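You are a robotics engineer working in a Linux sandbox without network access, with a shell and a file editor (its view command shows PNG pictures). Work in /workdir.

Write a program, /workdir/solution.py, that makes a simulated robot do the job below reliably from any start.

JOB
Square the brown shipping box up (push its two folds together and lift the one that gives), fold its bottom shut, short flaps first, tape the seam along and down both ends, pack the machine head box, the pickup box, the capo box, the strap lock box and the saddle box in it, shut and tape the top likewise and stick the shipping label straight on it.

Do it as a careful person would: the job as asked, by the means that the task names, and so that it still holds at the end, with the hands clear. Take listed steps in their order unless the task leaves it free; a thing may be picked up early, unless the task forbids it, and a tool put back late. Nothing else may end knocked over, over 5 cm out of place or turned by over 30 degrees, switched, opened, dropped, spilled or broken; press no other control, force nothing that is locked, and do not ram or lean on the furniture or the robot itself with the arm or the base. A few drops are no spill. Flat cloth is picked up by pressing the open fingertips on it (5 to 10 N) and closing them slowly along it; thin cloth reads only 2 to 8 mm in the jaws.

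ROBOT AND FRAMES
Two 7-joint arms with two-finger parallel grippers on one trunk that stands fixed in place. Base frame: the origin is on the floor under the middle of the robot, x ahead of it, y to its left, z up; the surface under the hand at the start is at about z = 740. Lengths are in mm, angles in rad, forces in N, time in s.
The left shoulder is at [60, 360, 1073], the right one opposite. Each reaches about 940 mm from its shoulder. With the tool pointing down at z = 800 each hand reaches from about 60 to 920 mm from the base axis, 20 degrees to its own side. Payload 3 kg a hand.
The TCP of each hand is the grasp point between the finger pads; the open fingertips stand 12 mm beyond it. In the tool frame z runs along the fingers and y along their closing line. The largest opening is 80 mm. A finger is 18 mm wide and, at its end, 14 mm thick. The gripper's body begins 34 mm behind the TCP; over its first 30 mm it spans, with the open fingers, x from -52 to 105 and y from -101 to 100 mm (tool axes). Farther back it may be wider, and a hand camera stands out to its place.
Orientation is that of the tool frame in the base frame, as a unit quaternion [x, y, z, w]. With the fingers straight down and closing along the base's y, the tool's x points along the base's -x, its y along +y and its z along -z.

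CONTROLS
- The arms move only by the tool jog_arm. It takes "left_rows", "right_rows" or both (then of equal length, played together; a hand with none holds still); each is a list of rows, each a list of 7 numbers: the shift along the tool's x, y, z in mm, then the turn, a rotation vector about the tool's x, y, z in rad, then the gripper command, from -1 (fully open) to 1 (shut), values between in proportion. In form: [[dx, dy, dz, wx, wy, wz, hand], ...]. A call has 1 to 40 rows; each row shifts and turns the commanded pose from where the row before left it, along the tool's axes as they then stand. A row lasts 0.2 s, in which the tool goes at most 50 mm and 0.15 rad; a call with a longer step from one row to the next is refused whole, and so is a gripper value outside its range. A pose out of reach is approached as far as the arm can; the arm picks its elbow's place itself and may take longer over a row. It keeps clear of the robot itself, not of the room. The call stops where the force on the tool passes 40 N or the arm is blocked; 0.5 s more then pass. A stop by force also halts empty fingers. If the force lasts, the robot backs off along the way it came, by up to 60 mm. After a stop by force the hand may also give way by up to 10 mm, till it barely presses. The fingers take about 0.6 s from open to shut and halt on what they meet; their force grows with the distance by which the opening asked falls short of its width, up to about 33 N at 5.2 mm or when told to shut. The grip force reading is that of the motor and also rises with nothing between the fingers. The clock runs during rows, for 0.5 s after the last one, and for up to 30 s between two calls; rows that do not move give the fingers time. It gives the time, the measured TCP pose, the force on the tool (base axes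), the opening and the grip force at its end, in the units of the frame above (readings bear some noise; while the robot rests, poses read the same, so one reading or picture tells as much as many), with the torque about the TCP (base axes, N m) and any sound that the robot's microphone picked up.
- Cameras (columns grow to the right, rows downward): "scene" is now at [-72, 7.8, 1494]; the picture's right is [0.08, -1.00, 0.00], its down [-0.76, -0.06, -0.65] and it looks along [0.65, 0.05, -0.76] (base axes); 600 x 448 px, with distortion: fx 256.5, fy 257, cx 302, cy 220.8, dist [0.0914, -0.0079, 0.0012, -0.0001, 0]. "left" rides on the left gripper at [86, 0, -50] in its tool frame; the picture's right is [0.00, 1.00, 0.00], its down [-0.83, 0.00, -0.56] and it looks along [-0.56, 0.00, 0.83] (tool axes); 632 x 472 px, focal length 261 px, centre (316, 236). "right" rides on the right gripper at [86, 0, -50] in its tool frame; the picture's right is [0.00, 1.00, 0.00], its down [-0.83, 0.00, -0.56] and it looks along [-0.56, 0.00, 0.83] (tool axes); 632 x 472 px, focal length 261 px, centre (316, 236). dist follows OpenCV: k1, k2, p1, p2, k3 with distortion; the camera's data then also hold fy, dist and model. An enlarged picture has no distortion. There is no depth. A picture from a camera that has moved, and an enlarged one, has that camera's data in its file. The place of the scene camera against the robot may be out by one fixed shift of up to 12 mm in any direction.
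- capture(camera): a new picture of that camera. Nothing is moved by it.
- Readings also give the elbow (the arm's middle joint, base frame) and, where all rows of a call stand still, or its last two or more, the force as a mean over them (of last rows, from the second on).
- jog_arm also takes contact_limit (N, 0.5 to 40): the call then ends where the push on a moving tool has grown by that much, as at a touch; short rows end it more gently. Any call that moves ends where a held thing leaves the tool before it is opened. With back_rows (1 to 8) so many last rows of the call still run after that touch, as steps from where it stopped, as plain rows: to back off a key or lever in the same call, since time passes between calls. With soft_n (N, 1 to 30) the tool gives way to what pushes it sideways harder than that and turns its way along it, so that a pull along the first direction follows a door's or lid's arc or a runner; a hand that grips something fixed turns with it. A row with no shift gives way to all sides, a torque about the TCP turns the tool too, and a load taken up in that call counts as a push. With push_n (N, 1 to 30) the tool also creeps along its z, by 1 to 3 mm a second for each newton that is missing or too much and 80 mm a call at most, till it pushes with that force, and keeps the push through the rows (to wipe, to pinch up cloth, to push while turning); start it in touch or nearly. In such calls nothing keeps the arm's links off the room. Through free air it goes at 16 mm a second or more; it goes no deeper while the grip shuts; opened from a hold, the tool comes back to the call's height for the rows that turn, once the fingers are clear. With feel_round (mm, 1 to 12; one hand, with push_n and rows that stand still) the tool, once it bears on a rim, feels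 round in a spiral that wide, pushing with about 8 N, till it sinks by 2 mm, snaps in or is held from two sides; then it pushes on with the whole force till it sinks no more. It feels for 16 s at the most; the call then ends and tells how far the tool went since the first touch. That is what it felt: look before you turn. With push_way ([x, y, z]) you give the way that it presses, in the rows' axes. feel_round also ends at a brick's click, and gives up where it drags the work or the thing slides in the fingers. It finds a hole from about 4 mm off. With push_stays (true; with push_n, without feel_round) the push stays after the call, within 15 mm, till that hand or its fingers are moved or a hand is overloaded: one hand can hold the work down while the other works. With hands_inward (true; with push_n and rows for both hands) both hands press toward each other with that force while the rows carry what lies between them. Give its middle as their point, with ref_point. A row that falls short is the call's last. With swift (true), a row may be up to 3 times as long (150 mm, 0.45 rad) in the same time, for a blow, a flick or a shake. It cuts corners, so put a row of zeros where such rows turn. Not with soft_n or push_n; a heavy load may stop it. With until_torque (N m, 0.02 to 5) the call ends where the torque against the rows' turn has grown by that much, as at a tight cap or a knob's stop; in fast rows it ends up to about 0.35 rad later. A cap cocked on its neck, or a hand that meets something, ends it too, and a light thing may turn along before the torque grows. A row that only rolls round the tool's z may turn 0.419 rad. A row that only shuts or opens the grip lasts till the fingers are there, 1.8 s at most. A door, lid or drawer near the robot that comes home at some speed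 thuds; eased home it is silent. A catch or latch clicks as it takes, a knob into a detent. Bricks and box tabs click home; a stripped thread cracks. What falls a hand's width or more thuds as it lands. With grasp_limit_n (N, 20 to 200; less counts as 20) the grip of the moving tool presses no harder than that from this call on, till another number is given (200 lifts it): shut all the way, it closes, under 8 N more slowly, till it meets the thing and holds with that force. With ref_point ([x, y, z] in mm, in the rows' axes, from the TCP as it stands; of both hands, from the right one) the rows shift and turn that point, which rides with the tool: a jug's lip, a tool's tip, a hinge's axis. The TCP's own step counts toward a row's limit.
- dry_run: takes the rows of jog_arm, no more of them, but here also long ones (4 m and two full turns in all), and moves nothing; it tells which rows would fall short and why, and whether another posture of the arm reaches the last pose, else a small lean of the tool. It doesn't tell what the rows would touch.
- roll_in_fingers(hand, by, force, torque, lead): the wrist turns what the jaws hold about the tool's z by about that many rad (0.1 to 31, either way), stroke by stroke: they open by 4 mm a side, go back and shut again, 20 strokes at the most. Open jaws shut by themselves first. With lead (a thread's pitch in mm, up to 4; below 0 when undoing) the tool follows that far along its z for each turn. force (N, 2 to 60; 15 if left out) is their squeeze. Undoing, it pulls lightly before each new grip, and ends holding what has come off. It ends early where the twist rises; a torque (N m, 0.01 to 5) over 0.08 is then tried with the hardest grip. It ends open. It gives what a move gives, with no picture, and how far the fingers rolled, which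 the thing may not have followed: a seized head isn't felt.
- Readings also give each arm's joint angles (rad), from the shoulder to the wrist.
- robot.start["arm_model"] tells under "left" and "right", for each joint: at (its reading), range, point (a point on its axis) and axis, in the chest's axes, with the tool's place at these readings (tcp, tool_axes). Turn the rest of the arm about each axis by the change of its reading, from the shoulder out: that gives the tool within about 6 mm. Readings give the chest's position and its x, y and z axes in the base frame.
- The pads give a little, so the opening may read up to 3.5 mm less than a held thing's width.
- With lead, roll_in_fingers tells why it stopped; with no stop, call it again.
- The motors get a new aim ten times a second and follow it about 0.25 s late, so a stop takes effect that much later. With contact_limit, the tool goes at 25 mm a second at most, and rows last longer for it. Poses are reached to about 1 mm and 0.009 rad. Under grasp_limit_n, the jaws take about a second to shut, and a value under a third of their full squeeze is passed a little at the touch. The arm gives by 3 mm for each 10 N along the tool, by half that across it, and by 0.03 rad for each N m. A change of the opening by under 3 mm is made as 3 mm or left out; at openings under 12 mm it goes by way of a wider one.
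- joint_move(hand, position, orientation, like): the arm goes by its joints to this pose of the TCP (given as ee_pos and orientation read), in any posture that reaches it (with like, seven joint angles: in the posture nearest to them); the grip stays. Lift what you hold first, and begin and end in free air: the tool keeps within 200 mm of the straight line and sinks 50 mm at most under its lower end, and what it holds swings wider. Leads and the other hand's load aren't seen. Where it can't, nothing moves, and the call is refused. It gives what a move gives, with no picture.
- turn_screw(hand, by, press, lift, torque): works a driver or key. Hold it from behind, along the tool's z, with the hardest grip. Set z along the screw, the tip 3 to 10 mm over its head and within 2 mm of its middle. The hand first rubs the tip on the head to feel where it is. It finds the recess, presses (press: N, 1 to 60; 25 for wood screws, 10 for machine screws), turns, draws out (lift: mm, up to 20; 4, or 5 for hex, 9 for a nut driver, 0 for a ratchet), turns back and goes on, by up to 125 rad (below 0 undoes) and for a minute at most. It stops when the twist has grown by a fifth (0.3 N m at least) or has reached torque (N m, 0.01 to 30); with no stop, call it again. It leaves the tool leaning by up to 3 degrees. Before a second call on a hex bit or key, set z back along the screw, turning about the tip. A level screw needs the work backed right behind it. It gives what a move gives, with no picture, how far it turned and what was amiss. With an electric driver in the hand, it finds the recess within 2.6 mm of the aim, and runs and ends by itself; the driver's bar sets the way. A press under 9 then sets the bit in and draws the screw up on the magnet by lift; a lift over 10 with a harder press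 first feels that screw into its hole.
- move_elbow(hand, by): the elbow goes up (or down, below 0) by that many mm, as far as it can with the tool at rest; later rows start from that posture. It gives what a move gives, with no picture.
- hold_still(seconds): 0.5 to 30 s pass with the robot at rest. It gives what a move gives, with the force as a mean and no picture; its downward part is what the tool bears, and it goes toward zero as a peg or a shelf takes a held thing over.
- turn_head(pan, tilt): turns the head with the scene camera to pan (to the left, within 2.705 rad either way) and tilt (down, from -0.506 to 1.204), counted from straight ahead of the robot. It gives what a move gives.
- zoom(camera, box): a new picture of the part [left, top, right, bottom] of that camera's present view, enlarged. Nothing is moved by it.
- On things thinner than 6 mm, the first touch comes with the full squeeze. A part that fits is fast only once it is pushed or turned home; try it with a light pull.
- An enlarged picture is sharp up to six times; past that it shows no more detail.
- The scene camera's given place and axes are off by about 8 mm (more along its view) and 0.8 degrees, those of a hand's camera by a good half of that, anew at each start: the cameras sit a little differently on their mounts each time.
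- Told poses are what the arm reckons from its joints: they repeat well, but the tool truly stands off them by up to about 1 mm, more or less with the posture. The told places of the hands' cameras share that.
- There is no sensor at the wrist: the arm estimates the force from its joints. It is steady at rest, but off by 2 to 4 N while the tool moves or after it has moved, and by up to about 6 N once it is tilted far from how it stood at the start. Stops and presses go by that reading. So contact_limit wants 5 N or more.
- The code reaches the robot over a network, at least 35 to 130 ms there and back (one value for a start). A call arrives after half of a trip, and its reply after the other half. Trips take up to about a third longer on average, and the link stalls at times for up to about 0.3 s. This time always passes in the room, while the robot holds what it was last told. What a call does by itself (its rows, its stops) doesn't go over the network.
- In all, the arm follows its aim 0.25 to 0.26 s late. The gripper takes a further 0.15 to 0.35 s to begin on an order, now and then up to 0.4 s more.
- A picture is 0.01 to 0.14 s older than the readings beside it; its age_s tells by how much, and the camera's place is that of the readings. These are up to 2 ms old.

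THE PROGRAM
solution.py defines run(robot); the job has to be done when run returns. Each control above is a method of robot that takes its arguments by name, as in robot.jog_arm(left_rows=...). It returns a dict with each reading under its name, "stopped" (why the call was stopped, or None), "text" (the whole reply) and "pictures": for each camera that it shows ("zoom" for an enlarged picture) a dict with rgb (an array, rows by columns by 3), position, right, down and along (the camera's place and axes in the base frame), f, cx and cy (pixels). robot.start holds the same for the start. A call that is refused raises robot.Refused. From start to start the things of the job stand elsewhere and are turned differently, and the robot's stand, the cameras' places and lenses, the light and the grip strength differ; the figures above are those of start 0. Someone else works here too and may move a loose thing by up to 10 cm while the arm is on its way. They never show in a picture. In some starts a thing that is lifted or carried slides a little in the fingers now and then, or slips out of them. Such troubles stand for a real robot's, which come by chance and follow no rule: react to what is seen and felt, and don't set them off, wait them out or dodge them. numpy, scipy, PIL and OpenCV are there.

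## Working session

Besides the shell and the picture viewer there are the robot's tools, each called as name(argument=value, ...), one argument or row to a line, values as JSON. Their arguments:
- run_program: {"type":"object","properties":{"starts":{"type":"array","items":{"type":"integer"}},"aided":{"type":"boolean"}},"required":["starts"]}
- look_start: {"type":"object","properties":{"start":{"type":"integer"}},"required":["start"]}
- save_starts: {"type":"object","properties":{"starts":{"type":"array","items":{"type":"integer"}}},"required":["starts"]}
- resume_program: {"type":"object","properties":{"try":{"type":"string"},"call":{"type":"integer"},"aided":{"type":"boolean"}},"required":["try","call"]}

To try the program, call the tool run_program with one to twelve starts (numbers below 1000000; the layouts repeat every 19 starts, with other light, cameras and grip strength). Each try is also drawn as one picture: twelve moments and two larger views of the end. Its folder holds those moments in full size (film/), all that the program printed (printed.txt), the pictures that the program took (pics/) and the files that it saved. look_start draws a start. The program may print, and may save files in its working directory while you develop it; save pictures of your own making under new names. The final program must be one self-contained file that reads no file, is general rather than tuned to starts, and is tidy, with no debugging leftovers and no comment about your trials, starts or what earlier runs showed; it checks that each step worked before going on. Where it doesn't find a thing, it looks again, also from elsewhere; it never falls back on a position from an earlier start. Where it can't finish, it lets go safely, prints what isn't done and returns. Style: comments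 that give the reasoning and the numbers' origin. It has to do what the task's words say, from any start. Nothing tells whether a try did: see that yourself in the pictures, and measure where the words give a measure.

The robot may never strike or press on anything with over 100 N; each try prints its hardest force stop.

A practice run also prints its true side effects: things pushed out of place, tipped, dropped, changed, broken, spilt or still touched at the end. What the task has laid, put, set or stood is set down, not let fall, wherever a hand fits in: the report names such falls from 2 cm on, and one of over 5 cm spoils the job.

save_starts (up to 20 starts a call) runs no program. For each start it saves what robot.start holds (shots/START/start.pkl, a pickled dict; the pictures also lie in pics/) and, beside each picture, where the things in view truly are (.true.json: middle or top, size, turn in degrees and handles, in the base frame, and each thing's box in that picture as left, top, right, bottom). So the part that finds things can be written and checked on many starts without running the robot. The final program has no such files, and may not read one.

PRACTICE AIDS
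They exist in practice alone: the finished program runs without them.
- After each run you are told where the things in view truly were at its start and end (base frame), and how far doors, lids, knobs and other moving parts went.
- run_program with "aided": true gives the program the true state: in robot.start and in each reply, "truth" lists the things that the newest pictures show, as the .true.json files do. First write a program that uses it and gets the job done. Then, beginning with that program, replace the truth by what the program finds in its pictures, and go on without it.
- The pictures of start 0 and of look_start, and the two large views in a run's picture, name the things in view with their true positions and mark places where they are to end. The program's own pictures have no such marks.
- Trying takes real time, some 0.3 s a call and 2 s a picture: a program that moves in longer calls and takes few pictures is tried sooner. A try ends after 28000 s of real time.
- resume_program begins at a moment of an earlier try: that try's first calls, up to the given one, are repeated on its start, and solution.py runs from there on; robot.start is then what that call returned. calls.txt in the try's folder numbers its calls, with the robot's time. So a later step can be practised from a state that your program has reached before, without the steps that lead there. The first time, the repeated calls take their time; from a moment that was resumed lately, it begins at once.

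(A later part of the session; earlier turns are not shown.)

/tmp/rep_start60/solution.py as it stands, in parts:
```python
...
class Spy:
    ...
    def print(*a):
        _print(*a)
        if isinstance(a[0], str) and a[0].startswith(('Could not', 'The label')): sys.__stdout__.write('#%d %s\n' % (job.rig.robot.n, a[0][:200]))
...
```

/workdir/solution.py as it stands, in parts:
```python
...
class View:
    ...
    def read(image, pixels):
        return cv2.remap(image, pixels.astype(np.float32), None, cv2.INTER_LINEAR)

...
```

View /tmp/m.png

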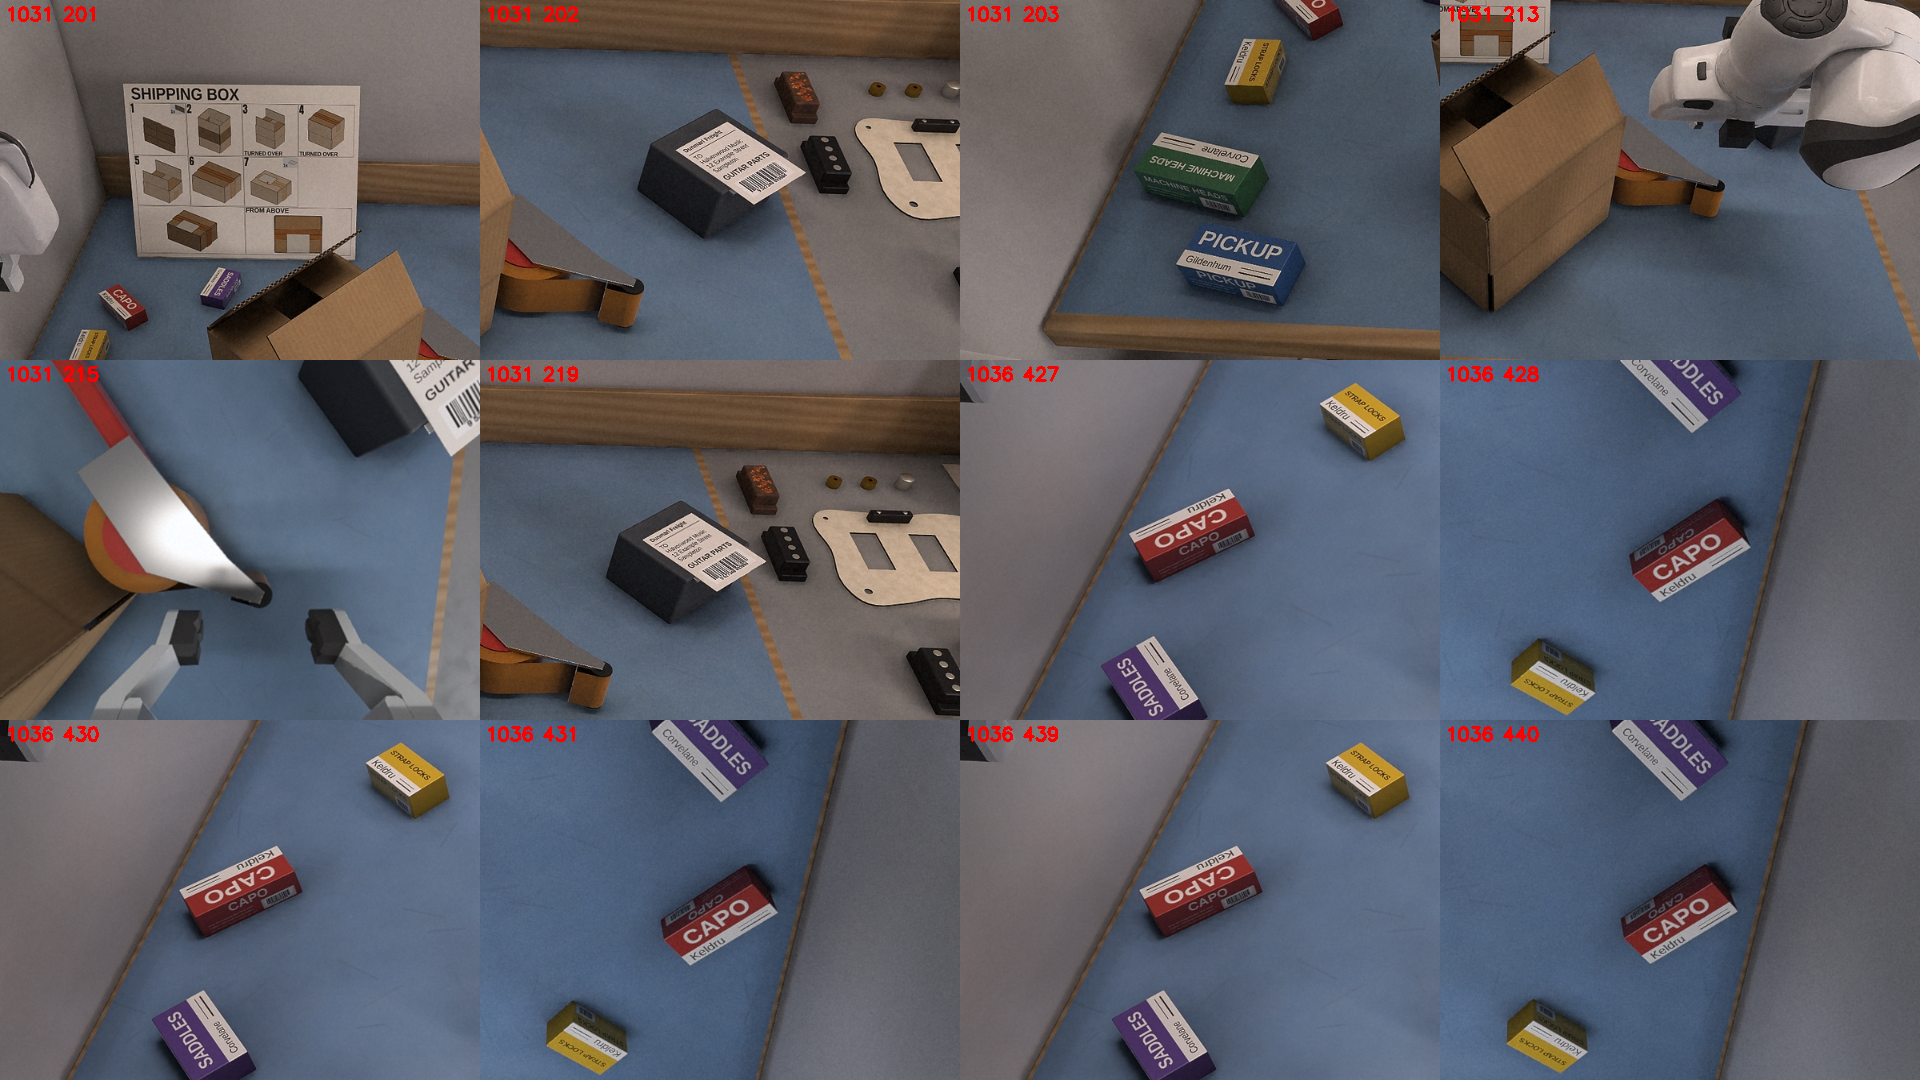

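```bash
cd /workdir && cmp solution.py old/solution_130.py && echo "solution.py == the build of run 130"; python3 -c "import ast;ast.parse(open('/workdir/solution.py').read());print('parses')"; wc -l solution.py; ls -dt runs/130_* | head -12
```

```text
solution.py == the build of run 130
parses
2499 solution.py
runs/130_start1035
runs/130_start1044
runs/130_start1033
runs/130_start1034
runs/130_start1032
runs/130_start1030
runs/130_start1036
runs/130_start1031
```

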